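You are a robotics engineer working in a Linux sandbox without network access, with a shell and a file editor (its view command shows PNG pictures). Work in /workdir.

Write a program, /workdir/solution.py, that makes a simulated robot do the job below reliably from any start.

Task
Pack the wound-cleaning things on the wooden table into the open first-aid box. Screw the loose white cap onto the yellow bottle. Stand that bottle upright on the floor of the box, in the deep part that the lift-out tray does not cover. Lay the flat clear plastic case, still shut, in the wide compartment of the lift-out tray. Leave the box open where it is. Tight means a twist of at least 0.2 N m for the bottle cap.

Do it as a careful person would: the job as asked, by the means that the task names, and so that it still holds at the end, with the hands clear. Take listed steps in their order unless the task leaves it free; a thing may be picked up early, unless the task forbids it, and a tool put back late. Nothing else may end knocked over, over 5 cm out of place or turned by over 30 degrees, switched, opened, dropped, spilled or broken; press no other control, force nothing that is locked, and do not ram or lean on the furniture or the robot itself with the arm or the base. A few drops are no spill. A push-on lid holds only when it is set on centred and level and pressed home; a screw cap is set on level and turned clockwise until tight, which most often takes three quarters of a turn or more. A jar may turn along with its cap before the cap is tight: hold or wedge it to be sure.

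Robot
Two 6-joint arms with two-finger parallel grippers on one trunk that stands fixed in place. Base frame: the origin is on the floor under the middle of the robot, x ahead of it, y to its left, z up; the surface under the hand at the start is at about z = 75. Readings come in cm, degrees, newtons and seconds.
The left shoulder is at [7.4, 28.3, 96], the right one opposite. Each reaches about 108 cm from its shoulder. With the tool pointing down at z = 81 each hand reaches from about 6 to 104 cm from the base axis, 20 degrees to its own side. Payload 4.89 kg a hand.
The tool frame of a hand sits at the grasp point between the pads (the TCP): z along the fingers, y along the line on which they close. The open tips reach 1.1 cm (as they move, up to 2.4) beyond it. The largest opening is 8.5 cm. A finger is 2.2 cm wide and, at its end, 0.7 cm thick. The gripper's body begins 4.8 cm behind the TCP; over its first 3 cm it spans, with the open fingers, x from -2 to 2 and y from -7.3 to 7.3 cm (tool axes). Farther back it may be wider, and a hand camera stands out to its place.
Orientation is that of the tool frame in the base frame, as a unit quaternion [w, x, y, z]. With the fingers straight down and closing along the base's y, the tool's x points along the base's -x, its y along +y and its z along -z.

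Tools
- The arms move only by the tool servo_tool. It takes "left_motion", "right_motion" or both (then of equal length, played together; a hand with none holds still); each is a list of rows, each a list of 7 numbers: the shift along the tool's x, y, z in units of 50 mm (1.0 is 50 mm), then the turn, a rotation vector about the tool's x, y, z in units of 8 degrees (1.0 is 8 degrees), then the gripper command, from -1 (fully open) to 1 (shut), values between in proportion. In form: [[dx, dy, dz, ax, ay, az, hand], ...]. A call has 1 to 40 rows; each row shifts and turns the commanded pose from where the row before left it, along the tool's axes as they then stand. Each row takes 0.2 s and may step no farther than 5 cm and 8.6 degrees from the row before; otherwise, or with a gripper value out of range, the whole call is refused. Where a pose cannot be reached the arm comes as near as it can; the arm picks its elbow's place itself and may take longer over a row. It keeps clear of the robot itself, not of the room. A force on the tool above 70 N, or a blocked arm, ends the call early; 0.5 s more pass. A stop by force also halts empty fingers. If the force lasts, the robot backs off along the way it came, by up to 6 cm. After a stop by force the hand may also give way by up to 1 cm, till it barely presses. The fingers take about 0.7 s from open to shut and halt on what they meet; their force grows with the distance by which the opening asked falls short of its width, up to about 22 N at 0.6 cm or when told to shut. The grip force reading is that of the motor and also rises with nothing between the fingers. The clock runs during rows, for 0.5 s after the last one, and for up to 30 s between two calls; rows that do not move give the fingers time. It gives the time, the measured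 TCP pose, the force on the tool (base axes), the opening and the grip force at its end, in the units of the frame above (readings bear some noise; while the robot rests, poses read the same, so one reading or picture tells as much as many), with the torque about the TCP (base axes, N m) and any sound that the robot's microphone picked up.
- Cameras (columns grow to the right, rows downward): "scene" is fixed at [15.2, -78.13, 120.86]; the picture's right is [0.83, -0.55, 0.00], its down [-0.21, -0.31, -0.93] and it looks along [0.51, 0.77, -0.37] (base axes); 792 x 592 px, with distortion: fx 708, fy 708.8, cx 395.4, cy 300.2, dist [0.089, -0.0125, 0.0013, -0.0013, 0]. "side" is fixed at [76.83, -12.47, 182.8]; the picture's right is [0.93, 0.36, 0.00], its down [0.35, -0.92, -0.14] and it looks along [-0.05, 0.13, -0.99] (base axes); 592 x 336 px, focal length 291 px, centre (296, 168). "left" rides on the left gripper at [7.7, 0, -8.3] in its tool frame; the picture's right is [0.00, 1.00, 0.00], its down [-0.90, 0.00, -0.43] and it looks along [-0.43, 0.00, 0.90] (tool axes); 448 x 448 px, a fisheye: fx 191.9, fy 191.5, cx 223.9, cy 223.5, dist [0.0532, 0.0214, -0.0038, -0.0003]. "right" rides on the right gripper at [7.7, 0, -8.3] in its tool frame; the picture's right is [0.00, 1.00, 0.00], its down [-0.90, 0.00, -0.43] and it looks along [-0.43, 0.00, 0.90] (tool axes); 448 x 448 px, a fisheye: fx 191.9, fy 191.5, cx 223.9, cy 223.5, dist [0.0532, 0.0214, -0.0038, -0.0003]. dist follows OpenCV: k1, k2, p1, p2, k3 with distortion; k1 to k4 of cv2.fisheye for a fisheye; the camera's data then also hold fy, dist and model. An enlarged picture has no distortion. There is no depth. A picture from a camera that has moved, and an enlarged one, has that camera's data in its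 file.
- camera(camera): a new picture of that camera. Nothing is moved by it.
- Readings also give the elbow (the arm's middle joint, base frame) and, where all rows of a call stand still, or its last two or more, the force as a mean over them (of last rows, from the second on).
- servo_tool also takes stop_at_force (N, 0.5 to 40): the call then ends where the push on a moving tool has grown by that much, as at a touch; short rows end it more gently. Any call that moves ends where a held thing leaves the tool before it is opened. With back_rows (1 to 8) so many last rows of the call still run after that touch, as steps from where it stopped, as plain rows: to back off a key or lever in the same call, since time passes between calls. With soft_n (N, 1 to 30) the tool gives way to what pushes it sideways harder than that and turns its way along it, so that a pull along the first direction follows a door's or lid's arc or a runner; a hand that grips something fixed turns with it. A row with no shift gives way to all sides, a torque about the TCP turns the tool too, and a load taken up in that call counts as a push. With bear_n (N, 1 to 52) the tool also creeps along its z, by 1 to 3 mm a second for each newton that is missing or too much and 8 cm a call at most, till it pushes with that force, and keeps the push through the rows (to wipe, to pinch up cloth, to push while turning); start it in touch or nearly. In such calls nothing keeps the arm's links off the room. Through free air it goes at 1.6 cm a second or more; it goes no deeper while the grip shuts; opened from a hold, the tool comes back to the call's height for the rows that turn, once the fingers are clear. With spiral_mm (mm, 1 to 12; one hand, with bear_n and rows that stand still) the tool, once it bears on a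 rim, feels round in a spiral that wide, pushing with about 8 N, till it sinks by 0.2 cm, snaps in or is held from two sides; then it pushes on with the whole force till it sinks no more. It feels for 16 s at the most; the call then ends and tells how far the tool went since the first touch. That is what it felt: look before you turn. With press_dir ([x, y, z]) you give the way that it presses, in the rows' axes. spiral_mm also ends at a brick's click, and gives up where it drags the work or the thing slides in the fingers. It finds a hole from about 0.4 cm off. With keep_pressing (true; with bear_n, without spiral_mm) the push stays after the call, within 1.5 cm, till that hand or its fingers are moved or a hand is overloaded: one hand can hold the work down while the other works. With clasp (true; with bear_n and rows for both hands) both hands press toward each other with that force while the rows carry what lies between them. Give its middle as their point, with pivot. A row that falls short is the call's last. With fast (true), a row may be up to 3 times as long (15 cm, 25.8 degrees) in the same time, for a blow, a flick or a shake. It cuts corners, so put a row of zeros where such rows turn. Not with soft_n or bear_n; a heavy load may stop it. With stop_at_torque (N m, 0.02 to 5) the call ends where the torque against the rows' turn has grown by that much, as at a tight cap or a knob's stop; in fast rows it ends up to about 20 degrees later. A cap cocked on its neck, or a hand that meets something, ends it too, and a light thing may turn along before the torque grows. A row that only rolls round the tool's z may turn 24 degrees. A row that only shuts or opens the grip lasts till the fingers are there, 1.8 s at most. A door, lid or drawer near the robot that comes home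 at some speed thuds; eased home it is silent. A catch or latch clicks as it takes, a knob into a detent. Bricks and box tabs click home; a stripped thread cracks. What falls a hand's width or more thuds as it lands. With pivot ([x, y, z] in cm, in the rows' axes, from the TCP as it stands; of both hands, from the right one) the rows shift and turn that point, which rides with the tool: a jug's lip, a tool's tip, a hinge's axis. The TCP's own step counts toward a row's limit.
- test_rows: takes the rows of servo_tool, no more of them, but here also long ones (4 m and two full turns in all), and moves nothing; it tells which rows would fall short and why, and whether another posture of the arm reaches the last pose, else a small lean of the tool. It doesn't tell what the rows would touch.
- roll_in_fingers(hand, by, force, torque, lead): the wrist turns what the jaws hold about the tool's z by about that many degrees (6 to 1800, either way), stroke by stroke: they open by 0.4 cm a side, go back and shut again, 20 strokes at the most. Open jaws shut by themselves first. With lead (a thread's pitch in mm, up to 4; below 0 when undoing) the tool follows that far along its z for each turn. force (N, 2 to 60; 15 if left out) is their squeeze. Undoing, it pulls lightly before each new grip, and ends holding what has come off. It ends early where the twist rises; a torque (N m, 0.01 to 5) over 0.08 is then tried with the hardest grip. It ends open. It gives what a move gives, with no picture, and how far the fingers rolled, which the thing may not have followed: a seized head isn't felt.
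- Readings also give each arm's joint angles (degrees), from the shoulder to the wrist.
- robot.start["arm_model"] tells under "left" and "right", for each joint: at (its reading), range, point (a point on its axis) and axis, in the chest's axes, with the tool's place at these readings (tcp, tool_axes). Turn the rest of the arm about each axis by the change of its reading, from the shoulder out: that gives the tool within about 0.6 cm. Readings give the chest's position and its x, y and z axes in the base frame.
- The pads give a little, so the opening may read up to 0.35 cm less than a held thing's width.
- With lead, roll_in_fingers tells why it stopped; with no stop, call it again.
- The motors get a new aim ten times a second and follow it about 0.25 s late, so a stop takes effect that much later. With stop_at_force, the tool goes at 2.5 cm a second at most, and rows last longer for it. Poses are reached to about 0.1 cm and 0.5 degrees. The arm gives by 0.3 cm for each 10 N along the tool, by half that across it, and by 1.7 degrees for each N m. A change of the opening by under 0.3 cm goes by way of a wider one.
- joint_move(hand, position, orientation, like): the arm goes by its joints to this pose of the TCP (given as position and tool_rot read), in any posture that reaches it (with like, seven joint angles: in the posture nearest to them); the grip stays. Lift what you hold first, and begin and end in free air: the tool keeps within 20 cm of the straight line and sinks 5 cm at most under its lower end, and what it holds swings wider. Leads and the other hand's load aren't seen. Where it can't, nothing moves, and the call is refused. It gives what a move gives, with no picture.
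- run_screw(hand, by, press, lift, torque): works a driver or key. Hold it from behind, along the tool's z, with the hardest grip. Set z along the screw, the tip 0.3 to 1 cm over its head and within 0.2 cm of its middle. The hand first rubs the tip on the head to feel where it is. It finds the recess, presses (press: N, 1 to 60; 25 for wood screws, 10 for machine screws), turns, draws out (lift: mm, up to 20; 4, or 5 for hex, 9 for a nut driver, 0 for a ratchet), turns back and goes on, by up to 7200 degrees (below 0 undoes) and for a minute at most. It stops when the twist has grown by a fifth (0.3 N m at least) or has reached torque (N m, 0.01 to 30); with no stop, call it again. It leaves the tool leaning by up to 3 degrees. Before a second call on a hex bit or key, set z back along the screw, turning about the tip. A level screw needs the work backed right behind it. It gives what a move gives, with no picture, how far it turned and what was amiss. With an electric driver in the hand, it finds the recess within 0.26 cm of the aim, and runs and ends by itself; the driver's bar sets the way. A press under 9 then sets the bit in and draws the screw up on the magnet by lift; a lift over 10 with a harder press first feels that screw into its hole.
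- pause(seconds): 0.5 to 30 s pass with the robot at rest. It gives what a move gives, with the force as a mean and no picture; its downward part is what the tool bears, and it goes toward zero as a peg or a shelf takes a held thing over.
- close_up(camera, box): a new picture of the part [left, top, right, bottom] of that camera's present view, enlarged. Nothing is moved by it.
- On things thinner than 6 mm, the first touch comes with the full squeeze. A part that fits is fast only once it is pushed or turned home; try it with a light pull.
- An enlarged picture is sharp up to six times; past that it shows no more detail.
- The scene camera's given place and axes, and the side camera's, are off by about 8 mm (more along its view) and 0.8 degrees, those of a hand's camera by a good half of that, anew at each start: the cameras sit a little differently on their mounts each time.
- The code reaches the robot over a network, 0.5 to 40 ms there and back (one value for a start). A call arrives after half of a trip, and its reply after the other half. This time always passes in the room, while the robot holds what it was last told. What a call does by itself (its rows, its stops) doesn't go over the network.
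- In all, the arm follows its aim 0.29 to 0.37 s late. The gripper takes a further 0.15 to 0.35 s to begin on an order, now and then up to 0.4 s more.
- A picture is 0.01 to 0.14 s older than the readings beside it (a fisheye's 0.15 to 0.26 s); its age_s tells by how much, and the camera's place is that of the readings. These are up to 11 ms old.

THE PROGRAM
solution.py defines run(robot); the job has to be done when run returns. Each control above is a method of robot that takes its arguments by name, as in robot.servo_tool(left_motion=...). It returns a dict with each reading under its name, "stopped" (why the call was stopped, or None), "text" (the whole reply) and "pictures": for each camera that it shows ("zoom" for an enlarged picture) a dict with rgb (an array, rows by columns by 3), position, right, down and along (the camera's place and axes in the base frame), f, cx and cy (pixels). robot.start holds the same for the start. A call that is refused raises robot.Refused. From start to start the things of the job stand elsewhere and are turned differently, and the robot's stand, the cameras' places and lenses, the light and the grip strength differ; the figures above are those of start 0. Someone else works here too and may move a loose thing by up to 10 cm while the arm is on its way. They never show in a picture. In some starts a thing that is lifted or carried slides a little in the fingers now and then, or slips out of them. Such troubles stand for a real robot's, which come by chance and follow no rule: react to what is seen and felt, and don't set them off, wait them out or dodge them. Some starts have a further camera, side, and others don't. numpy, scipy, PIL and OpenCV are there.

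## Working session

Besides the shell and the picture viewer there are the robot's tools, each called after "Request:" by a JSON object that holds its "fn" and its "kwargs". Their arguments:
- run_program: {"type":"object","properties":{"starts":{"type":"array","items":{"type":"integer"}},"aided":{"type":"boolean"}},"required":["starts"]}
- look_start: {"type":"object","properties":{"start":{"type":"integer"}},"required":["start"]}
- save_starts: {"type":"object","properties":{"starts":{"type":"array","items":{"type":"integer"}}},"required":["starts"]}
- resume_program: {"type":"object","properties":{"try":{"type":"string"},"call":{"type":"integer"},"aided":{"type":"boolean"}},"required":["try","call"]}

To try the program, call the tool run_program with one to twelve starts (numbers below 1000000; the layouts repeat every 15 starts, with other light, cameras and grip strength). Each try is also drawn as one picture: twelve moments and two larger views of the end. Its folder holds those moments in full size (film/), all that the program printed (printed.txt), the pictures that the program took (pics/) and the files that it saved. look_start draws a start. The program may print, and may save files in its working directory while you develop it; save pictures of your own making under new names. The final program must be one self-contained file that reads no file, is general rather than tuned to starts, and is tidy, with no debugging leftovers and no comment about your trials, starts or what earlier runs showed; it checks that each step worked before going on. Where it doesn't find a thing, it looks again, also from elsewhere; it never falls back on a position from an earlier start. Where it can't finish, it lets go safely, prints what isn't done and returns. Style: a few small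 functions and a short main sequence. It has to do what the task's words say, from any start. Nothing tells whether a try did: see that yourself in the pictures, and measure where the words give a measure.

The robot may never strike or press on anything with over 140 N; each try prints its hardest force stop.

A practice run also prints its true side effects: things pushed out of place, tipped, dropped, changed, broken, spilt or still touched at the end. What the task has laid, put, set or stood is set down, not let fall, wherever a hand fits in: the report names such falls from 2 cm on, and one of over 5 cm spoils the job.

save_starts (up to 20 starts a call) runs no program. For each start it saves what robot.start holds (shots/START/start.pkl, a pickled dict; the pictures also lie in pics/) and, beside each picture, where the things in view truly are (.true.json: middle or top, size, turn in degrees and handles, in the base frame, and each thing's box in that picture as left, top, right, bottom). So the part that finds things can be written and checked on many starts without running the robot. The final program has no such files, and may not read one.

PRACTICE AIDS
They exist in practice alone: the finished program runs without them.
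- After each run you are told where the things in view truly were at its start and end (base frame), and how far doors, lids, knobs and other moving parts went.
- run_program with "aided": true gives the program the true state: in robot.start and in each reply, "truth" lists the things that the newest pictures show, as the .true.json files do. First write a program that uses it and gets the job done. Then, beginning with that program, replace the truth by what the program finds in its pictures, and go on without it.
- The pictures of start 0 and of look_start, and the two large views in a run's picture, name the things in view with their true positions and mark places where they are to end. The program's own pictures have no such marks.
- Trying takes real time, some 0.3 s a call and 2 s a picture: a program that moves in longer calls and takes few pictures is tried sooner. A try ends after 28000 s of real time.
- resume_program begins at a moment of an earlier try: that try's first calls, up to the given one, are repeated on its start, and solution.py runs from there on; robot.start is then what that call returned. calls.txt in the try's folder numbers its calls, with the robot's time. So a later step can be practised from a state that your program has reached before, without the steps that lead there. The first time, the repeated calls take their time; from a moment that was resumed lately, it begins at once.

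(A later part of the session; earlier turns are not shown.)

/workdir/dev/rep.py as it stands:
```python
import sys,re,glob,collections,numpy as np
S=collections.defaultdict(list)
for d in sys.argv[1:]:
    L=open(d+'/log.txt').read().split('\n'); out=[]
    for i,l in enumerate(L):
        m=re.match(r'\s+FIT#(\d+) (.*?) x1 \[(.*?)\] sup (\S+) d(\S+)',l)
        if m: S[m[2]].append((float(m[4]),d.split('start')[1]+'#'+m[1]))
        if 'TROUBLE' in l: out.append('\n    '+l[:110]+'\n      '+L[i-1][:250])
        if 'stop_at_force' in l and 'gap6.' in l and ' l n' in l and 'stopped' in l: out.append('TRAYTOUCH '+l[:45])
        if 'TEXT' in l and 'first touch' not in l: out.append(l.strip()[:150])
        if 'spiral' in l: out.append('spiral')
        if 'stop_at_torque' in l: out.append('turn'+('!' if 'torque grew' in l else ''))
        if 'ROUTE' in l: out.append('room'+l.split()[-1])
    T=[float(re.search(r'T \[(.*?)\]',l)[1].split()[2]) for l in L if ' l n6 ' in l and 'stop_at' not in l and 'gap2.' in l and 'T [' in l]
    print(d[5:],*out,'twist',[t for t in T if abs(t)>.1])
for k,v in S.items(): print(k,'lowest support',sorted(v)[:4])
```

Request:
{"fn": "run_program", "kwargs": {"starts": [21,23,24,25,26,27,28,29], "aided": true}}

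```text
start 21: the program ran to its end; ended at 547 s after 316 calls; force stops 0; side effects: none; picture: runs/015_start21/film.png
truly, at the start (base frame, cm): antiseptic bottle middle [80.7, 21.1, 79.7], turned -77.0 degrees; first-aid box well top [95.6, 8.3, 75.3], turned -89.0 degrees; clear plastic case middle [61.0, -41.6, 76.1], turned 102.0 degrees; wide tray well top [95.3, 21.4, 81.8], turned -89.0 degrees; bottle cap middle [67.0, 22.9, 75.9], turned -90.0 degrees; long gauze roll middle [81.9, 34.0, 76.3]; long wrapped bandage middle [66.6, -1.6, 76.2]; short gauze roll middle [85.2, 29.2, 76.4]; paper scrap middle [72.8, -13.3, 75.4]; plaster tape roll middle [89.7, 35.0, 76.2], turned 132.0 degrees; iodine swab sachet middle [72.0, -23.1, 75.8]; alcohol swab sachet middle [72.5, -22.5, 75.2]; plaster tape roll middle [90.4, 30.8, 76.2], turned 132.0 degrees; torn foil wrapper middle [76.2, -6.9, 75.3]; alcohol swab sachet middle [69.6, -27.3, 75.2]; torn paper sleeve middle [79.1, -3.6, 75.4]
truly, at the end (base frame, cm): antiseptic bottle middle [93.9, 8.3, 80.0], turned -76.0 degrees; first-aid box well top [95.6, 8.3, 75.3], turned -89.0 degrees; clear plastic case middle [95.3, 20.7, 82.9], turned -179.0 degrees; wide tray well top [95.3, 21.3, 81.7], turned -89.0 degrees; alcohol swab sachet middle [69.6, -27.3, 75.2]; iodine swab sachet middle [72.0, -23.1, 75.8]; alcohol swab sachet middle [72.5, -22.5, 75.2]; long gauze roll middle [81.9, 34.0, 76.3]; paper scrap middle [72.8, -13.3, 75.4]
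truly, parts that move: clear case lid turns from 0 (shut) to 95 (open) degrees: -0 at the start, -0 to -0 on the way, -0 at the end; first-aid box lid turns from 0 (shut) to 90 (open) degrees: 96.8 at the start, 96.8 to 96.8 on the way, 96.8 at the end; red carry handle turns from 0 (shut) to 90 (open) degrees: 0.4 at the start, 0.4 to 0.5 on the way, 0.5 at the end; red latch turns from 0 (shut) to 70 (open) degrees: 70.1 at the start, 70.1 to 70.1 on the way, 70.1 at the end; carton flap turns from 0 (shut) to 88 (open) degrees: -0 at the start, -0 to -0 on the way, -0 at the end
Beginning the step again: the case is not seen where it should be.
The job is done.

start 23: the program ran to its end; ended at 484 s after 272 calls; force stops 0; side effects: none; picture: runs/015_start23/film.png
truly, at the start (base frame, cm): antiseptic bottle middle [54.5, 19.3, 79.7], turned 174.0 degrees; first-aid box well top [90.6, 8.3, 75.3], turned -89.0 degrees; clear plastic case middle [64.2, -35.2, 76.1], turned 139.0 degrees; wide tray well top [90.3, 21.4, 81.8], turned -89.0 degrees; bottle cap middle [62.0, 22.9, 75.9], turned -90.0 degrees; paper scrap middle [67.8, -13.3, 75.4]; long wrapped bandage middle [61.6, -1.6, 76.2]; iodine swab sachet middle [67.0, -23.1, 75.8]; alcohol swab sachet middle [67.5, -22.5, 75.2]; alcohol swab sachet middle [64.6, -27.3, 75.2]; torn foil wrapper middle [71.2, -6.9, 75.3]; clear case lid middle [64.2, -35.2, 77.8], turned to -0.0 degrees (shut 0.0, open 95.0); long gauze roll middle [76.9, 34.0, 76.3]; short wrapped bandage middle [77.1, -15.5, 76.3]; torn paper sleeve middle [74.1, -3.6, 75.4]; short gauze roll middle [80.2, 29.2, 76.4]
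truly, at the end (base frame, cm): antiseptic bottle middle [88.9, 8.3, 80.0], turned 175.0 degrees; first-aid box well top [90.6, 8.3, 75.3], turned -89.0 degrees; clear plastic case middle [90.3, 21.1, 82.9], turned 180.0 degrees; wide tray well top [90.3, 21.3, 81.7], turned -89.0 degrees; alcohol swab sachet middle [64.6, -27.3, 75.2]; iodine swab sachet middle [67.0, -23.1, 75.8]; alcohol swab sachet middle [67.5, -22.5, 75.2]; long gauze roll middle [76.9, 34.0, 76.3]; paper scrap middle [67.8, -13.3, 75.4]; short gauze roll middle [80.2, 29.2, 76.4]; short wrapped bandage middle [77.1, -15.5, 76.3]; plaster tape roll middle [84.7, 35.0, 76.2], turned 132.0 degrees; plaster tape roll middle [85.4, 30.8, 76.2], turned 132.0 degrees
truly, parts that move: clear case lid turns from 0 (shut) to 95 (open) degrees: -0 at the start, -0 to -0 on the way, -0 at the end; red latch turns from 0 (shut) to 70 (open) degrees: 70.1 at the start, 70.1 to 70.1 on the way, 70.1 at the end; first-aid box lid turns from 0 (shut) to 90 (open) degrees: 96.8 at the start, 96.8 to 96.8 on the way, 96.8 at the end; red carry handle turns from 0 (shut) to 90 (open) degrees: 0.4 at the start, 0.4 to 0.5 on the way, 0.5 at the end
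The job is done.

start 24: the program ran to its end; ended at 571 s after 329 calls; force stops 0; side effects: none; picture: runs/015_start24/film.png
truly, at the start (base frame, cm): antiseptic bottle middle [61.0, 36.6, 79.7], turned 146.0 degrees; first-aid box well top [85.6, 13.3, 75.3], turned -89.0 degrees; clear plastic case middle [74.6, -22.3, 76.1], turned 111.0 degrees; wide tray well top [85.3, 26.4, 81.8], turned -89.0 degrees; long gauze roll middle [71.8, 39.0, 76.3]; bottle cap middle [57.0, 27.9, 75.9], turned -90.0 degrees; short gauze roll middle [75.2, 34.3, 76.4]; plaster tape roll middle [79.7, 40.0, 76.2], turned 132.0 degrees; long wrapped bandage middle [56.6, 3.4, 76.2]; plaster tape roll middle [80.4, 35.8, 76.2], turned 132.0 degrees; paper scrap middle [62.8, -8.3, 75.4]; iodine swab sachet middle [62.0, -18.1, 75.8]; torn foil wrapper middle [66.2, -1.9, 75.3]; alcohol swab sachet middle [62.5, -17.5, 75.2]; alcohol swab sachet middle [59.6, -22.3, 75.2]; lift-out tray middle [85.4, 24.4, 83.1], turned -89.0 degrees
truly, at the end (base frame, cm): antiseptic bottle middle [84.2, 13.4, 80.0], turned 156.0 degrees; first-aid box well top [85.6, 13.3, 75.3], turned -89.0 degrees; clear plastic case middle [85.4, 26.0, 82.9], turned 180.0 degrees; wide tray well top [85.3, 26.3, 81.7], turned -89.0 degrees; alcohol swab sachet middle [59.6, -22.3, 75.2]; long gauze roll middle [71.8, 39.0, 76.3]; iodine swab sachet middle [62.0, -18.1, 75.8]; short gauze roll middle [75.2, 34.3, 76.4]; alcohol swab sachet middle [62.5, -17.5, 75.2]; plaster tape roll middle [79.7, 40.0, 76.2], turned 132.0 degrees; plaster tape roll middle [80.4, 35.8, 76.2], turned 132.0 degrees; cough syrup carton middle [87.1, -37.0, 77.1], turned -90.0 degrees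; clear case lid middle [85.4, 26.0, 84.5], turned to -0.0 degrees (shut 0.0, open 95.0); paper scrap middle [62.8, -8.3, 75.4]; lift-out tray middle [85.4, 24.3, 83.1], turned -89.0 degrees; short wrapped bandage middle [72.1, -10.5, 76.3]
truly, parts that move: clear case lid turns from 0 (shut) to 95 (open) degrees: -0 at the start, -0 to -0 on the way, -0 at the end; red latch turns from 0 (shut) to 70 (open) degrees: 70.1 at the start, 70.1 to 70.1 on the way, 70.1 at the end; first-aid box lid turns from 0 (shut) to 90 (open) degrees: 96.8 at the start, 96.8 to 96.8 on the way, 96.8 at the end; red carry handle turns from 0 (shut) to 90 (open) degrees: 0.4 at the start, 0.4 to 0.5 on the way, 0.5 at the end
Beginning the step again: the capped bottle does not come to rest on the table.
The job is done.

start 25: the program ran to its end; ended at 708 s after 411 calls; force stops 0; side effects: none; picture: runs/015_start25/film.png
truly, at the start (base frame, cm): antiseptic bottle middle [70.7, 16.5, 79.7], turned -127.0 degrees; first-aid box well top [90.6, 8.3, 75.3], turned -89.0 degrees; clear plastic case middle [55.3, -25.1, 76.1], turned 107.0 degrees; wide tray well top [90.3, 21.4, 81.8], turned -89.0 degrees; clear case lid middle [55.2, -25.1, 77.8], turned to -0.0 degrees (shut 0.0, open 95.0); long gauze roll middle [76.9, 34.0, 76.3]; iodine swab sachet middle [67.0, -23.1, 75.8]; short gauze roll middle [80.2, 29.2, 76.4]; bottle cap middle [62.0, 22.9, 75.9], turned -90.0 degrees; alcohol swab sachet middle [64.6, -27.3, 75.2]; paper scrap middle [67.8, -13.3, 75.4]; plaster tape roll middle [84.7, 35.0, 76.2], turned 132.0 degrees; alcohol swab sachet middle [67.5, -22.5, 75.2]; long wrapped bandage middle [61.6, -1.6, 76.2]; plaster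 tape roll middle [85.4, 30.8, 76.2], turned 132.0 degrees; torn foil wrapper middle [71.2, -6.9, 75.3]
truly, at the end (base frame, cm): antiseptic bottle middle [89.6, 8.2, 80.0], turned -127.0 degrees; first-aid box well top [90.6, 8.3, 75.3], turned -89.0 degrees; clear plastic case middle [90.5, 20.8, 82.9], turned -178.0 degrees; wide tray well top [90.3, 21.3, 81.7], turned -89.0 degrees; alcohol swab sachet middle [64.6, -27.3, 75.2]; iodine swab sachet middle [67.0, -23.1, 75.8]; alcohol swab sachet middle [67.5, -22.5, 75.2]; long gauze roll middle [76.9, 34.0, 76.3]; paper scrap middle [67.8, -13.3, 75.4]; short gauze roll middle [80.2, 29.2, 76.4]; short wrapped bandage middle [77.1, -15.5, 76.3]; plaster tape roll middle [84.7, 35.0, 76.2], turned 132.0 degrees; plaster tape roll middle [85.4, 30.8, 76.2], turned 132.0 degrees
truly, parts that move: clear case lid turns from 0 (shut) to 95 (open) degrees: -0 at the start, -0 to -0 on the way, -0 at the end; red latch turns from 0 (shut) to 70 (open) degrees: 70.1 at the start, 70.1 to 70.1 on the way, 70.1 at the end; first-aid box lid turns from 0 (shut) to 90 (open) degrees: 96.8 at the start, 96.8 to 96.8 on the way, 96.8 at the end; carton flap turns from 0 (shut) to 88 (open) degrees: -0 at the start, -0 to -0 on the way, -0 at the end; red carry handle turns from 0 (shut) to 90 (open) degrees: 0.4 at the start, 0.4 to 0.5 on the way, 0.5 at the end
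Beginning the step again: the bottle does not come to rest on the table.
Beginning the step again: the cap does not go onto the neck.
The job is done.

start 26: the program ran to its end; ended at 483 s after 273 calls; force stops 0; side effects: none; picture: runs/015_start26/film.png
truly, at the start (base frame, cm): antiseptic bottle middle [72.4, 7.4, 79.7], turned 54.0 degrees; first-aid box well top [90.6, 8.3, 75.3], turned -89.0 degrees; clear plastic case middle [70.7, -49.2, 76.1], turned -174.0 degrees; wide tray well top [90.3, 21.4, 81.8], turned -89.0 degrees; long gauze roll middle [76.9, 34.0, 76.3]; bottle cap middle [62.0, 22.9, 75.9], turned -90.0 degrees; short gauze roll middle [80.2, 29.2, 76.4]; iodine swab sachet middle [67.0, -23.1, 75.8]; paper scrap middle [67.8, -13.3, 75.4]; plaster tape roll middle [84.7, 35.0, 76.2], turned 132.0 degrees; alcohol swab sachet middle [67.5, -22.5, 75.2]; plaster tape roll middle [85.4, 30.8, 76.2], turned 132.0 degrees; alcohol swab sachet middle [64.6, -27.3, 75.2]; short wrapped bandage middle [77.1, -15.5, 76.3]; bottle cap middle [90.4, -12.9, 85.7], turned -140.0 degrees; torn foil wrapper middle [71.2, -6.9, 75.3]
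truly, at the end (base frame, cm): antiseptic bottle middle [89.3, 8.1, 80.0], turned 55.0 degrees; first-aid box well top [90.6, 8.3, 75.3], turned -89.0 degrees; clear plastic case middle [90.2, 21.1, 82.9], turned -179.0 degrees; wide tray well top [90.3, 21.3, 81.7], turned -89.0 degrees; alcohol swab sachet middle [64.6, -27.3, 75.2]; iodine swab sachet middle [67.0, -23.1, 75.8]; alcohol swab sachet middle [67.5, -22.5, 75.2]; long gauze roll middle [76.9, 34.0, 76.3]; paper scrap middle [67.8, -13.3, 75.4]; short gauze roll middle [80.2, 29.2, 76.4]; short wrapped bandage middle [77.1, -15.5, 76.3]; plaster tape roll middle [84.7, 35.0, 76.2], turned 132.0 degrees; plaster tape roll middle [85.4, 30.8, 76.2], turned 132.0 degrees
truly, parts that move: clear case lid turns from 0 (shut) to 95 (open) degrees: -0 at the start, -0 to -0 on the way, -0 at the end; red latch turns from 0 (shut) to 70 (open) degrees: 70.1 at the start, 70.1 to 70.1 on the way, 70.1 at the end; first-aid box lid turns from 0 (shut) to 90 (open) degrees: 96.8 at the start, 96.8 to 96.8 on the way, 96.8 at the end; red carry handle turns from 0 (shut) to 90 (open) degrees: 0.4 at the start, 0.4 to 0.5 on the way, 0.5 at the end
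The job is done.

start 27: the program ran to its end; ended at 751 s after 433 calls; force stops 0; side effects: antiseptic bottle tipped; picture: runs/015_start27/film.png
truly, at the start (base frame, cm): antiseptic bottle middle [63.2, 2.4, 79.7], turned 1.0 degrees; first-aid box well top [95.6, 3.3, 75.3], turned -89.0 degrees; clear plastic case middle [69.0, -46.3, 76.1], turned -163.0 degrees; wide tray well top [95.3, 16.4, 81.8], turned -89.0 degrees; alcohol swab sachet middle [69.6, -32.3, 75.2]; iodine swab sachet middle [72.0, -28.1, 75.8]; alcohol swab sachet middle [72.5, -27.5, 75.2]; paper scrap middle [72.8, -18.3, 75.4]; long wrapped bandage middle [66.6, -6.6, 76.2]; clear case lid middle [69.0, -46.4, 77.8], turned to -0.0 degrees (shut 0.0, open 95.0); bottle cap middle [67.0, 17.9, 75.9], turned -90.0 degrees; torn foil wrapper middle [76.2, -11.9, 75.3]; short wrapped bandage middle [82.1, -20.5, 76.3]; torn paper sleeve middle [79.1, -8.6, 75.4]
truly, at the end (base frame, cm): antiseptic bottle middle [81.4, 4.1, 77.1], turned 85.0 degrees; first-aid box well top [95.6, 3.3, 75.3], turned -89.0 degrees; clear plastic case middle [69.0, -46.3, 76.1], turned -163.0 degrees; wide tray well top [95.3, 16.4, 81.8], turned -89.0 degrees; clear case lid middle [69.0, -46.4, 77.8], turned to -0.0 degrees (shut 0.0, open 95.0); alcohol swab sachet middle [69.6, -32.3, 75.2]; iodine swab sachet middle [72.0, -28.1, 75.8]; alcohol swab sachet middle [72.5, -27.5, 75.2]; paper scrap middle [72.8, -18.3, 75.4]; long gauze roll middle [81.9, 29.0, 76.3]; short wrapped bandage middle [82.1, -20.5, 76.3]
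truly, parts that move: clear case lid turns from 0 (shut) to 95 (open) degrees: -0 at the start, -0 to -0 on the way, -0 at the end; first-aid box lid turns from 0 (shut) to 90 (open) degrees: 96.8 at the start, 96.8 to 96.8 on the way, 96.8 at the end; red latch turns from 0 (shut) to 70 (open) degrees: 70.1 at the start, 70.1 to 70.1 on the way, 70.1 at the end; red carry handle turns from 0 (shut) to 90 (open) degrees: 0.4 at the start, 0.4 to 0.4 on the way, 0.4 at the end
Beginning the step again: the capped bottle does not come to rest on the table.
Beginning the step again: the capped bottle does not come to rest on the table.
Beginning the step again: the capped bottle does not come to rest on the table.
Beginning the step again: the capped bottle does not come to rest on the table.
Beginning the step again: the capped bottle is not seen where it should be.
Beginning the step again: the capped bottle is not found.
Stopped (too many tries). Not done: standing the bottle in the box; laying the case in the tray.

start 28: the program ran to its end; ended at 808 s after 464 calls; force stops 0; side effects: none; picture: runs/015_start28/film.png
truly, at the start (base frame, cm): antiseptic bottle middle [72.2, -1.7, 79.7], turned -111.0 degrees; first-aid box well top [90.6, 3.3, 75.3], turned -89.0 degrees; clear plastic case middle [73.4, -42.5, 76.1], turned -157.0 degrees; wide tray well top [90.3, 16.4, 81.8], turned -89.0 degrees; bottle cap middle [62.0, 17.9, 75.9], turned -90.0 degrees; long gauze roll middle [76.9, 29.0, 76.3]; alcohol swab sachet middle [64.6, -32.3, 75.2]; iodine swab sachet middle [67.0, -28.1, 75.8]; short gauze roll middle [80.2, 24.2, 76.4]; alcohol swab sachet middle [67.5, -27.5, 75.2]; paper scrap middle [67.8, -18.3, 75.4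]; long wrapped bandage middle [61.6, -6.6, 76.2]
truly, at the end (base frame, cm): antiseptic bottle middle [89.4, 3.2, 80.0], turned -76.0 degrees; first-aid box well top [90.6, 3.3, 75.3], turned -89.0 degrees; clear plastic case middle [90.3, 16.2, 82.9], turned 180.0 degrees; wide tray well top [90.3, 16.3, 81.7], turned -89.0 degrees; alcohol swab sachet middle [64.6, -32.3, 75.2]; iodine swab sachet middle [67.0, -28.1, 75.8]; alcohol swab sachet middle [67.5, -27.5, 75.2]; paper scrap middle [67.8, -18.3, 75.4]; long gauze roll middle [76.9, 29.0, 76.3]; short wrapped bandage middle [77.1, -20.5, 76.3]; torn foil wrapper middle [71.2, -11.9, 75.3]; short gauze roll middle [80.2, 24.2, 76.4]; long wrapped bandage middle [61.6, -6.6, 76.2]; plaster tape roll middle [84.7, 30.0, 76.2], turned 132.0 degrees
truly, parts that move: clear case lid turns from 0 (shut) to 95 (open) degrees: -0 at the start, -0 to -0 on the way, -0 at the end; red latch turns from 0 (shut) to 70 (open) degrees: 70.1 at the start, 70.1 to 70.1 on the way, 70.1 at the end; first-aid box lid turns from 0 (shut) to 90 (open) degrees: 96.8 at the start, 96.8 to 96.8 on the way, 96.8 at the end; red carry handle turns from 0 (shut) to 90 (open) degrees: 0.4 at the start, 0.4 to 0.5 on the way, 0.5 at the end; carton flap turns from 0 (shut) to 88 (open) degrees: -0 at the start, -0 to -0 on the way, -0 at the end
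Beginning the step again: the capped bottle does not come to rest on the table.
Beginning the step again: the thing has slipped from the fingers.
Beginning the step again: the thing has slipped from the fingers.
Beginning the step again: the thing has slipped from the fingers.
The job is done.

start 29: the program ran to its end; ended at 663 s after 393 calls; force stops 0; side effects: none; picture: runs/015_start29/film.png
truly, at the start (base frame, cm): antiseptic bottle middle [60.0, 28.7, 79.7], turned -178.0 degrees; first-aid box well top [95.6, 3.3, 75.3], turned -89.0 degrees; clear plastic case middle [79.5, -46.1, 76.1], turned 76.0 degrees; wide tray well top [95.3, 16.4, 81.8], turned -89.0 degrees; paper scrap middle [72.8, -18.3, 75.4]; iodine swab sachet middle [72.0, -28.1, 75.8]; long wrapped bandage middle [66.6, -6.6, 76.2]; alcohol swab sachet middle [72.5, -27.5, 75.2]; alcohol swab sachet middle [69.6, -32.3, 75.2]; long gauze roll middle [81.9, 29.0, 76.3]; torn foil wrapper middle [76.2, -11.9, 75.3]; short wrapped bandage middle [82.1, -20.5, 76.3]; bottle cap middle [67.0, 17.9, 75.9], turned -90.0 degrees; torn paper sleeve middle [79.1, -8.6, 75.4]; short gauze roll middle [85.2, 24.2, 76.4]; plaster tape roll middle [89.7, 30.0, 76.2], turned 132.0 degrees
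truly, at the end (base frame, cm): antiseptic bottle middle [43.4, 2.0, 79.7], turned 179.0 degrees; first-aid box well top [95.6, 3.3, 75.3], turned -89.0 degrees; clear plastic case middle [79.5, -46.1, 76.1], turned 76.0 degrees; wide tray well top [95.3, 16.4, 81.8], turned -89.0 degrees; alcohol swab sachet middle [69.6, -32.3, 75.2]; iodine swab sachet middle [72.0, -28.1, 75.8]; alcohol swab sachet middle [72.5, -27.5, 75.2]; clear case lid middle [79.4, -46.1, 77.8], turned to -0.0 degrees (shut 0.0, open 95.0); paper scrap middle [72.8, -18.3, 75.4]; long gauze roll middle [81.9, 29.0, 76.3]; short wrapped bandage middle [82.1, -20.5, 76.3]; long wrapped bandage middle [66.6, -6.6, 76.2]
truly, parts that move: clear case lid turns from 0 (shut) to 95 (open) degrees: -0 at the start, -0 to -0 on the way, -0 at the end; red latch turns from 0 (shut) to 70 (open) degrees: 70.1 at the start, 70.1 to 70.1 on the way, 70.1 at the end
Beginning the step again: the bottle does not come to rest on the table.
Beginning the step again: the capped bottle is not seen where it should be.
Beginning the step again: the capped bottle is not seen where it should be.
Beginning the step again: the capped bottle is not seen where it should be.
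Beginning the step again: the capped bottle is not seen where it should be.
Beginning the step again: the capped bottle is not seen where it should be.
Stopped (too many tries). Not done: screwing the cap onto the bottle; standing the bottle in the box; laying the case in the tray.
```

```bash
cd /workdir && python3 dev/rep.py runs/015_start* 2>&1 | head -150
```

```text
015_start21 room7.8 turn turn! room7.9 
    TROUBLE the case is not seen where it should be
         FIT#51 case x1 [ 60.86 -41.46  75.   -78.35   0.     0.  ] sup 0.00 d0.00 case[55.1, -42.6] z75.0 y101 t0 room7.9 twist [0.32, 0.36]
015_start23 room8.0 spiral turn turn! room7.9 room7.0 twist [0.35]
015_start24 room7.0 spiral turn turn! room7.9 
    TROUBLE the capped bottle does not come to rest on the table
       286.6 l n13 [69.55 13.82 83.13] yaw1 gap4.2 F [-0.8 -0.3  0.6] T [-0.02 -0.03 -0.02] j6 14 {'stop_at_force': 3} stopped in row 3 (left hand): the force on the tool changed by as much as w bottle[69.0, 13.8] z75.0 y156 t0 cap[69.1, 13.7] z83.0 y-71 t room7.9 room7.8 twist [0.35]
015_start25 room7.8 
    TROUBLE the bottle does not come to rest on the table
        88.6 l n12 [41.92  2.02 82.99] yaw0 gap4.16 F [ 0.1  0.  -0.4] T [ 0.    0.   -0.05] j6 34 {'stop_at_force': 3} stopped in row 2 (left hand): the force on the tool changed by as much as w bottle[42.8, 2.0] z75.0 y-126 t0 cap[62.0, 22.9] z75.0 y-90  room7.8 spiral 
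    TROUBLE the cap does not go onto the neck
             TEXT ['the left tool went since the first touch: [-0.11, 0.07, -1.18]'] spiral turn turn! room7.9 room7.9 twist [0.34]
015_start26 room7.8 spiral turn turn! room7.9 room7.9 twist [0.3, 0.35]
015_start27 room8.0 spiral turn turn! room7.9 
    TROUBLE the capped bottle does not come to rest on the table
       283.9 l n12 [79.43  4.53 83.01] yaw1 gap4.2 F [0.2 0.3 0. ] T [-0.01 -0.06  0.  ] j6 19 {'stop_at_force': 3} stopped in row 3 (left hand): the force on the tool changed by as much as w bottle[79.0, 4.5] z75.0 y1 t2 cap[79.1, 4.4] z83.0 y-81 t2 case[ room7.9 
    TROUBLE the capped bottle does not come to rest on the table
       381.9 l n12 [79.6   4.2  82.92] yaw1 gap4.2 F [-0.1  0.   0.6] T [0.02 0.01 0.  ] j6 19 {'stop_at_force': 3} stopped in row 3 (left hand): the force on the tool changed by as much as w bottle[77.9, 4.2] z74.8 y2 t26 cap[79.8, 4.1] z82.2 y-81 t26 cas room7.8 
    TROUBLE the capped bottle does not come to rest on the table
       481.8 l n13 [79.6   4.37 82.88] yaw1 gap4.2 F [ 0.  -0.7  0.5] T [-0.01 -0.01  0.  ] j6 19 {'stop_at_force': 3} stopped in row 4 (left hand): the force on the tool changed by as much as w bottle[79.6, 4.4] z75.0 y1 t0 cap[79.6, 4.3] z83.0 y-81 t0 ca room7.3 
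    TROUBLE the capped bottle does not come to rest on the table
       580.7 l n12 [79.49  4.53 83.04] yaw2 gap4.21 F [-0.5 -0.4  0.2] T [0.01 0.   0.04] j6 19 {'stop_at_force': 3} stopped in row 2 (left hand): the force on the tool changed by as much as w bottle[78.5, 4.5] z75.0 y2 t0 cap[78.6, 4.4] z83.0 y-80 t0 case room7.4 
    TROUBLE the capped bottle is not seen where it should be
         FIT#88 capped bottle x1 [78.44  4.22 75.    1.25  0.    0.  ] sup 0.35 d1.09 bottle[81.4, 4.1] z74.8 y85 t90 
    TROUBLE the capped bottle is not found
         FIT#98 box x10 [104.67 -20.95  75.    43.76   0.     0.  ] sup 0.18 d6.69 box[95.7, 8.9] z75.0 y-89 t0 
    TROUBLE too many tries
      TROUBLE the capped bottle is not found twist [0.34]
015_start28 room6.8 spiral turn turn! room7.9 
    TROUBLE the capped bottle does not come to rest on the table
       290.7 l n12 [74.51  4.37 82.98] yaw1 gap4.25 F [-0.2  0.5  0. ] T [-0.01 -0.01 -0.01] j6 20 {'stop_at_force': 3} stopped in row 2 (left hand): the force on the tool changed by as much as w bottle[73.4, 4.3] z75.0 y-84 t2 cap[73.6, 4.3] z83.0 y-59 t2 room7.9 room7.8 
    TROUBLE the thing has slipped from the fingers
       518.6 r n29 [ 49.64 -18.56  80.66] yaw12 gap0.0 F [ 1.   0.  -0.8] T [ 0.02 -0.03 -0.03] j6 1  stopped in row 16 (right hand): the held thing left the tool; the commanded bottle[89.4, 3.2] z75.3 y-76 t0 cap[89.4, 3.1] z83.3 y-51 t0 case[50.3, -31.3] room7.9 
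    TROUBLE the thing has slipped from the fingers
       604.4 r n19 [51.03 -6.09 80.73] yaw9 gap0.01 F [-0.3  0.1 -0.3] T [-0.07 -0.01 -0.03] j6 16  stopped in row 11 (right hand): the held thing left the tool; the commanded bottle[89.4, 3.2] z75.3 y-76 t0 cap[89.4, 3.1] z83.3 y-51 t0 case[50.4, -19.4] z room7.9 
    TROUBLE the thing has slipped from the fingers
       695.7 r n16 [69.4   7.52 80.78] yaw1 gap0.02 F [-0.7 -0.3  0.5] T [ 0.01 -0.01  0.01] j6 27  stopped in row 16 (right hand): the held thing left the tool; the commanded bottle[89.4, 3.2] z75.3 y-76 t0 cap[89.4, 3.1] z83.3 y-51 t0 case[69.2, 6.9] z75 twist [0.31, 0.35]
015_start29 room8.0 
    TROUBLE the bottle does not come to rest on the table
        86.8 l n12 [43.36  1.93 82.96] yaw0 gap4.17 F [ 1.4 -0.5 -1. ] T [-0.02 -0.02 -0.02] j6 33 {'stop_at_force': 3} stopped in row 2 (left hand): the force on the tool changed by as much as w bottle[44.2, 1.9] z75.0 y-180 t0 cap[67.0, 17.9] z75.0 y-90  room8.0 spiral turn turn! 
    TROUBLE the capped bottle is not seen where it should be
         FIT#34 capped bottle x1 [43.  2. 75.  0.  0.  0.] sup 0.00 d0.00 bottle[43.3, 2.0] z75.0 y180 t0 
    TROUBLE the capped bottle is not seen where it should be
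         FIT#48 capped bottle x1 [43.36  2.02 75.    0.    0.    0.  ] sup 0.00 d0.11 bottle[43.3, 2.0] z75.0 y180 t0 
    TROUBLE the capped bottle is not seen where it should be
         FIT#62 capped bottle x1 [43.38  1.98 75.    0.    0.    0.  ] sup 0.00 d0.09 bottle[43.3, 2.0] z75.0 y180 t0 
    TROUBLE the capped bottle is not seen where it should be
         FIT#76 capped bottle x1 [43.28  2.01 75.    0.    0.    0.  ] sup 0.00 d0.00 bottle[43.3, 2.0] z75.0 y180 t0 turn! 
    TROUBLE the capped bottle is not seen where it should be
         FIT#91 capped bottle x1 [43.49  1.95 75.    0.    0.    0.  ] sup 0.00 d0.15 bottle[43.4, 2.1] z75.0 y179 t0 
    TROUBLE too many tries
       663.3 r n1 [ 55.11 -39.97 104.01] yaw0 gap8.52 F [ 0.   0.5 -0.3] T [-0.01  0.02 -0.02] j6 -14   twist [0.32, 0.39, 0.32, 0.54]
bottle lowest support [(0.57, '26#17'), (0.6, '21#13'), (0.65, '29#30'), (0.67, '28#12')]
cap lowest support [(0.64, '27#21'), (0.73, '21#21'), (0.76, '25#51'), (0.9, '26#21')]
capped bottle lowest support [(0.0, '29#34'), (0.0, '29#48'), (0.0, '29#62'), (0.0, '29#76')]
box lowest support [(0.28, '26#53'), (0.28, '27#87'), (0.29, '24#48'), (0.3, '23#35')]
bottle in the box lowest support [(0.5, '23#39'), (0.55, '26#39'), (0.56, '28#52'), (0.58, '21#39')]
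case lowest support [(0.0, '21#51'), (0.81, '21#66'), (0.81, '28#103'), (0.82, '21#50')]
case in the hand lowest support [(0.74, '21#69'), (0.75, '23#57'), (0.75, '26#57'), (0.77, '28#106')]
case in the tray lowest support [(0.66, '26#58'), (0.69, '24#71'), (0.7, '28#107'), (0.76, '23#58')]
```

```bash
cd /workdir && cat src/a_head.py src/c_move.py src/d_job.py
```

```text
"""Cap the yellow bottle, stand it in the first-aid box and lay the clear case in the tray.

Things are found by fitting their outlines to the pictures of the two hand cameras. A step that
goes wrong is begun again from a fresh look at the table.
Lengths are in cm and angles in degrees, in the base frame unless said otherwise.
"""
import itertools
from contextlib import suppress
from dataclasses import dataclass

import cv2
import numpy as np
from scipy import ndimage, sparse
from scipy.optimize import least_squares
from scipy.sparse.csgraph import dijkstra
from scipy.spatial import ConvexHull
from scipy.spatial.transform import Rotation

TABLE = 75.0
UP = np.array([0.0, 0.0, 1.0])
CELL = 0.5
MAP = np.stack(np.meshgrid(np.arange(20, 112, CELL), np.arange(-70, 65, CELL), [TABLE],
                           indexing="ij"), -1)[:, :, 0]


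class Trouble(Exception):
    """The step in hand has gone wrong."""


def check(condition, otherwise):
    if not condition:
        raise Trouble(otherwise)


def turn(axes, angles):
    return Rotation.from_euler(axes, angles, degrees=True).as_matrix()


def placed(points, pose):
    """Points of a thing whose pose is (x, y, z of its foot, yaw, pitch, roll)."""
    return points @ turn("ZYX", pose[3:]).T + pose[:3]


def pose_at(offset, pose):
    """The pose of something that is set square to a thing, at an offset in the thing's axes."""
    return np.r_[placed(offset, pose), pose[3:]]


def apart(first, second):
    return np.linalg.norm(first[:2] - second[:2])


# ---------------------------------------------------------------- moving

OPEN = 8.5
CAMERA = np.array([7.7, 0.0, -8.3])    # in the tool's axes
ABOVE_ALL = TABLE + 16                 # a height at which the tool clears all that stands there
STILL = np.zeros(6)


def pointing(yaw, lean=0):
    """Tool axes: fingers down, leaning away from the camera, turned about the vertical."""
    return turn("ZY", [yaw, 180 - lean])


class Hand:
    def __init__(self, robot, side, readings, home, lookout):
        self.robot, self.side, self.readings = robot, side, readings
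        self.home, self.lookout = np.array(home), np.array(lookout)
        self.opening = OPEN
        self.source = None         # the pose in which the hand picked up what it carries
        self.calibration = None

    def reading(self, name):
        return np.array(self.readings[f"{self.side}_{name}"])

    @property
    def position(self):
        return self.reading("position")

    @property
    def axes(self):
        return Rotation.from_quat(np.roll(self.reading("tool_rot"), -1)).as_matrix()

    @property
    def gap(self):
        return self.reading("finger_gap")

    def call(self, control, **arguments):
        try:
            self.readings.update(getattr(self.robot, control)(**arguments))
        except self.robot.Refused as refusal:
            raise Trouble(f"refused: {refusal}") from refusal

    def servo(self, steps, **limits):
        """Run steps of shift and turn along the tool's axes; tells if a limit ended them."""
        rows = [[*np.divide(step, (5, 5, 5, 8, 8, 8)).tolist(), 1 - 2 * float(self.opening) / OPEN]
                for step in steps]
        for first in range(0, len(rows), 40):
            self.call("servo_tool", **{f"{self.side}_motion": rows[first:first + 40]}, **limits)
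            stop = self.readings["stopped"]
            if stop and "left the tool" in stop:
                self.source = None
                raise Trouble("the thing has slipped from the fingers")
            if stop:
                check(limits, stop)
                return True
        return False

    def follow(self, points, axes=None, step=3.0, **limits):
        """Lead the tool through the points while it turns evenly to the axes."""
        line = np.array([self.position, *points])
        along = np.r_[0, np.linalg.norm(np.diff(line, axis=0), axis=1).cumsum()]
        spin = np.zeros(3)
        if axes is not None:
            spin = Rotation.from_matrix(self.axes.T @ axes).as_rotvec(degrees=True)
        count = int(max(along[-1] / step, np.linalg.norm(spin) / 7)) + 1
        shares = np.linspace(0, 1, count + 1)
        shifts = np.diff([np.interp(shares * along[-1], along, values) for values in line.T]).T
        frames = self.axes @ Rotation.from_rotvec(np.outer(shares, spin), degrees=True).as_matrix()
        steps = [np.r_[shift @ frame, spin / count] for shift, frame in zip(shifts, frames)]
        return self.servo([*steps, STILL, STILL], **limits)

    def move(self, position, axes=None):
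        self.follow([position], axes)
        check(np.linalg.norm(self.position - position) < 1.5, "a pose is out of reach")

    def feel(self, position, axes=None, step=0.5):
        """Move slowly, and tell whether the hand touched something on the way."""
        return self.follow([position], axes, step, stop_at_force=3)

    def travel(self, position, axes, height=ABOVE_ALL):
        """Go up, across and down to a pose."""
        if self.position[2] < height - 0.5:
            self.follow([np.r_[self.position[:2], height]])
            check(self.position[2] > height - 4, "the hand cannot rise")
        self.follow([np.r_[position[:2], max(position[2], height)]], axes)
        self.move(position, axes)

    def grip(self, opening):
        self.opening = min(opening, OPEN)
        self.servo([STILL])

    def lift(self, height):
        self.source = self.position, self.axes
        self.move(self.position + height * UP)

    def lower(self, z):
        """Lower the held thing till it rests; tells whether the tool is then at about height z."""
        for height, step in ((z + 1.5, 0.5), (z - 1.2, 0.25)):
            if height < self.position[2] and self.feel((*self.position[:2], height), step=step):
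                return abs(self.position[2] - z) < 1
        return False

    def let_go(self):
        self.source = None
        self.grip(self.gap + 1.5)
        self.follow([self.position + 8 * UP])

    def withdraw(self):
        """Put back what the hand carries, let go, and leave the table."""
        if self.source:
            position, axes = self.source
            with suppress(Trouble):
                self.travel(position + 4 * UP, axes, position[2] + 12)
                self.lower(position[2])
        if self.opening == 0:
            self.let_go()
        if np.linalg.norm(self.position - self.home) > 1:
            self.travel(self.home, pointing(0))
            self.grip(OPEN)

    def picture(self):
        self.call("pause", seconds=0.7)
        self.call("camera", camera=self.side)
        return self.readings["pictures"][self.side]

    def look(self):
        return View(self.picture(), self.gap, *self.calibration)

    def look_around(self, shift):
        """Views of this hand's half of the table; the first ones also calibrate its camera."""
        pictures = []
        for yaw, lean in ((-70, -10), (0, -10), (70, -10), (0, -35), (0, 20)):
            axes = pointing(yaw, lean)
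            self.move(self.lookout + shift - axes @ CAMERA, axes)
            pictures.append(self.picture())
        self.move(self.home, pointing(0))
        self.calibration = self.calibration or (mount_error(pictures), wood_hues(pictures))
        return [View(picture, OPEN, *self.calibration) for picture in pictures]


# ---------------------------------------------------------------- taking and carrying

@dataclass(frozen=True)
class Grip:
    height: float     # of the spot aimed at, over the thing's foot
    depth: float      # how far beyond the TCP that spot lies
    lean: float
    opening: float
    width: float
    clear: float      # how far back along the tool the fingers are clear of the thing

    def aim(self, pose, yaw, back=0):
        axes = pointing(yaw, self.lean)
        return pose[:3] + self.height * UP - (self.depth + back) * axes[:, 2], axes


BODY_GRIP = Grip(6.8, 0, 0, OPEN, 4.2, 5)
SIDE_GRIP = Grip(4.4, 0.8, -77, OPEN, 4.2, 4.5)
CAP_GRIP = Grip(2.9, 0, 0, 5.5, 2.9, 2)
TOP_GRIP = Grip(8.75, 1.6, 22, 5.5, 2.9, 2.6)
CASE_GRIP = Grip(2.5, 0, 0, OPEN, 6.55, 2.5)
LID_GRIP = Grip(1.75, 1.74, 12, OPEN, 6.55, 2)    # shallow: the fingers don't fit in the tray


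def take(hand, thing, pose, grip, yaw=0):
    """Come up to a thing in stages, looking at each, and grip it; gives its pose."""
    def aim(back):
        return grip.aim(pose, yaw if thing.round else pose[3], back)

    pose[3] = (pose[3] + 90) % 180 - 90
    hand.grip(grip.opening)
    hand.travel(*aim(grip.clear + 6))
    for back in (grip.clear, 0):
        pose = confirm(hand.look(), thing, pose)
        check(not hand.feel(*aim(back)), f"something is in the way to the {thing.name}")
    pose = confirm(hand.look(), thing, pose, within=0.5)
    check(apart(hand.position, aim(0)[0]) < 0.8, f"the {thing.name} is out of reach")
    hand.grip(0)
    check(abs(hand.gap - grip.width) < 0.45, f"the {thing.name} is not gripped")
    return pose


def find(views, thing):
    pose = locate(views, thing)
    check(pose is not None, f"the {thing.name} is not found")
    return pose


def crowding(views, thing, pose):
    """A cost for each cell of the map that grows near the table's edge and near other things."""
    bulk = placed(1.2 * np.vstack([points for points, _ in thing.parts]), pose)
    for view in views:
        for image in view.images.values():
            image[filled(view.project(bulk)[:, ::-1], image.shape)] *= 0
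    taken = np.fmax(top_view(views, "pale", 1), top_view(views, "yellow", 1)) > 0.65
    room = ndimage.distance_transform_edt(table_top(views) & ~taken) * CELL
    return 1 + 3 * np.maximum(8 - room, 0) ** 2


def route(cost, start, goal):
    """The cheapest way over the map."""
    spots, width = MAP.reshape(-1, 3), MAP.shape[1]
    inner = np.arange(cost.size).reshape(cost.shape)[1:-1, 1:-1].ravel()
    here = np.tile(inner, 4)
    there = here + np.repeat([1, width - 1, width, width + 1], len(inner))
    lengths = np.linalg.norm(spots[here] - spots[there], axis=1)
    graph = sparse.csr_matrix((lengths * (cost.flat[here] + cost.flat[there]), (here, there)),
                              shape=(cost.size, cost.size))
    first, last = [np.argmin(np.linalg.norm(spots - end[:3], axis=1)) for end in (start, goal)]
    onward, way = dijkstra(graph, False, last, True)[1], [first]
    while way[-1] != last:
        way.append(onward[way[-1]])
        check(way[-1] >= 0, "there is no way over the table")
    return np.vstack([ndimage.gaussian_filter1d(spots[way], 3, axis=0, mode="nearest")[4:-4], goal])


def bring(hand, views, thing, grip, wanted, lift):
    """Carry a thing low over the table, round the clutter, to a roomy spot near the wanted pose."""
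    pose = find(views, thing)
    cost = crowding(views, thing, pose)
    goal = MAP.reshape(-1, 3)[np.argmin(cost + np.linalg.norm(MAP - wanted[:3], axis=-1))]
    if apart(pose, goal) < 2 and (thing.round or abs((pose[3] - wanted[3] + 90) % 180 - 90) < 15):
        return pose
    way = route(cost, take(hand, thing, pose, grip), goal)
    hand.lift(lift)
    hand.follow(way + (grip.height + lift) * UP, pointing(wanted[3]))
    check(hand.lower(TABLE + grip.height), f"the {thing.name} does not come to rest on the table")
    hand.let_go()
    return np.r_[goal, wanted[3:]]


# ---------------------------------------------------------------- the job

WORK_SPOT = np.array([42, 2, TABLE, 0, 0, 0])    # both hands reach it, the right one from the side
SIDE_YAW = -68
CAP_YAWS = (60, 120, 10)                         # from these the wrist can roll half a turn
TIGHT = 0.25                                     # N m
BOTTLE_PLACE = np.array([-1.15, -5.7, 0.3])      # in the box's axes
CASE_PLACE = np.array([0.1, 7.32, 6.75])
LAST_BIT = 1.75                                  # of the case's way, where the fingers can't follow


def take_cap(left, cap):
    """Grip the cap by its round sides, clear of its tab; gives the yaw of that grip."""
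    for yaw in CAP_YAWS:
        cap = take(left, CAP, cap, CAP_GRIP, yaw)
        if left.gap < CAP_GRIP.width:
            return yaw
        left.let_go()
    raise Trouble("the cap is not gripped by its round sides")


def set_cap_on(left, seat, yaw):
    """Carry the cap to the bottle and set it level on the neck, feeling for the fit if need be."""
    position, axes = CAP_GRIP.aim(seat, yaw, 0.3)
    left.lift(3.3)
    share = min(10 / apart(left.position, position), 1)
    left.move(left.position + (1 - share) * (position - left.position) * (1, 1, 0))
    left.travel(position + 2.2 * UP, axes, position[2] + 2.8)
    left.feel(position - 1.2 * UP, step=0.2)
    if left.position[2] > position[2] + 0.4:
        left.servo([STILL, STILL], bear_n=8, spiral_mm=4)
    check(abs(left.position[2] - position[2]) < 0.5, "the cap does not go onto the neck")
    left.source = None
    left.grip(4.5)


def twist(left):
    """The torque that the cap bears when it is turned on by a few degrees at a time."""
    for _ in range(4):
        left.servo([(0, 0, 0, 0, 0, 2)] * 2 + [STILL] * 4)
        if left.reading("torque")[2] > TIGHT + 0.07:
            break
    return left.reading("torque")[2]


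def tighten(left, seat, yaw):
    """Turn the cap clockwise, half a turn at a time, until it is tight."""
    for _ in range(6):
        left.move(*CAP_GRIP.aim(seat, yaw))
        left.grip(0)
        check(abs(left.gap - CAP_GRIP.width) < 0.45, "the cap is not gripped")
        resists = left.servo([(0, 0, 0, 0, 0, 6)] * 30, bear_n=5, stop_at_torque=TIGHT)
        if resists and twist(left) > TIGHT:
            return left.let_go()
        left.grip(4.5)
        left.move(left.position, pointing(yaw - 90))
    raise Trouble("the cap does not get tight")


def cap_bottle(left, right, views):
    """The right hand holds the bottle on the table while the left one screws the cap on."""
    cap = locate(views, CAP)
    thing = CAPPED if cap is None else BOTTLE
    bottle = bring(left, views, thing, BODY_GRIP, WORK_SPOT, 1.2)
    left.withdraw()
    take(right, thing, bottle, SIDE_GRIP, SIDE_YAW)
    seat = pose_at(SCREWED_HOME * UP, confirm(right.look(), thing, bottle))
    if thing is CAPPED:
        yaw = CAP_YAWS[0]
        left.grip(4.5)
        left.travel(*CAP_GRIP.aim(seat, yaw))
    else:
        yaw = take_cap(left, cap)
        set_cap_on(left, seat, yaw)
    tighten(left, seat, yaw)
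    view = right.look()
    seat = pose_at(SCREWED_HOME * UP, confirm(view, CAPPED, bottle))
    cap, support = fit([view], CAP, seat, free=[2], within=0.6)
    check(support > 0.5 and cap[2] < seat[2] + 0.15, "the cap is not screwed home")


def look_into(left, box):
    axes = pointing(0, 30)
    left.travel(placed(np.array([-10.7, 2.4, 27]), box) - axes @ CAMERA, axes)
    return confirm(left.look(), BOX, box)


def pack_bottle(left, right, views):
    box = find(views, BOX)
    bottle = bring(left, views, CAPPED, BODY_GRIP, pose_at(np.array([-16, -4, 0]), box), 1.2)
    goal = pose_at(BOTTLE_PLACE, look_into(left, box))
    take(left, CAPPED, bottle, TOP_GRIP, -10)
    left.lift(12)
    position, axes = TOP_GRIP.aim(goal, -10)
    left.move(position + 11.7 * UP, axes)
    check(left.lower(position[2]), "the bottle does not come to rest on the floor of the box")
    left.let_go()
    confirm(left.look(), PACKED_BOTTLE, goal)


def lower_into_tray(left, goal):
    """Lower the case into its compartment until the fingertips are just over the tray."""
    for aside in (0, -0.25, 0.25):
        inside = pose_at(np.array([0, aside, LAST_BIT]), goal)
        position, axes = LID_GRIP.aim(inside, goal[3])
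        left.travel(position + 3.3 * UP, axes, position[2] + 3.3)
        if not left.feel(position, axes, step=0.3):
            pitch = confirm(left.look(), HELD_CASE, inside, 1.2, free=[0, 1, 2, 4])[4]
            check(abs(pitch) < 8, "the case has tilted in the fingers")
            return
    raise Trouble("the case does not go into the tray")


def pack_case(left, right, views):
    box = find(views, BOX)
    case = bring(right, views, CASE, CASE_GRIP, pose_at(np.array([-21, -1, 0]), box), 3.2)
    right.withdraw()
    goal = pose_at(CASE_PLACE, look_into(left, box))
    take(left, CASE, case, LID_GRIP)
    left.lift(11.8)
    lower_into_tray(left, goal)
    left.let_go()
    confirm(left.look(), PACKED_CASE, goal, 1.2, free=[0, 1])


STEPS = (("screwing the cap onto the bottle", cap_bottle),
         ("standing the bottle in the box", pack_bottle),
         ("laying the case in the tray", pack_case))
LOOKOUT_SHIFTS = ((0, 0, 0), (-6, 6, 0), (4, -8, 2), (-8, -4, 4), (0, 10, 4), (0, 0, 0))


def attempt(step, left, right):
    """Do a step, each time from new views of the table, and leave the hands clear."""
    for shift in LOOKOUT_SHIFTS:
        try:
            step(left, right, left.look_around(shift) + right.look_around(shift))
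            return
        except Trouble as trouble:
            print(f"Beginning the step again: {trouble}.")
        finally:
            left.withdraw()
            right.withdraw()
    raise Trouble("too many tries")


def run(robot):
    readings = dict(robot.start)
    left = Hand(robot, "left", readings, home=(52, 42, 104), lookout=(62, 10, 104))
    right = Hand(robot, "right", readings, home=(55, -40, 104), lookout=(63, -22, 104))
    undone = [name for name, _ in STEPS]
    try:
        right.withdraw()
        for name, step in STEPS:
            attempt(step, left, right)
            undone.remove(name)
        print("The job is done.")
    except Trouble as trouble:
        print(f"Stopped ({trouble}). Not done: {'; '.join(undone)}.")
```

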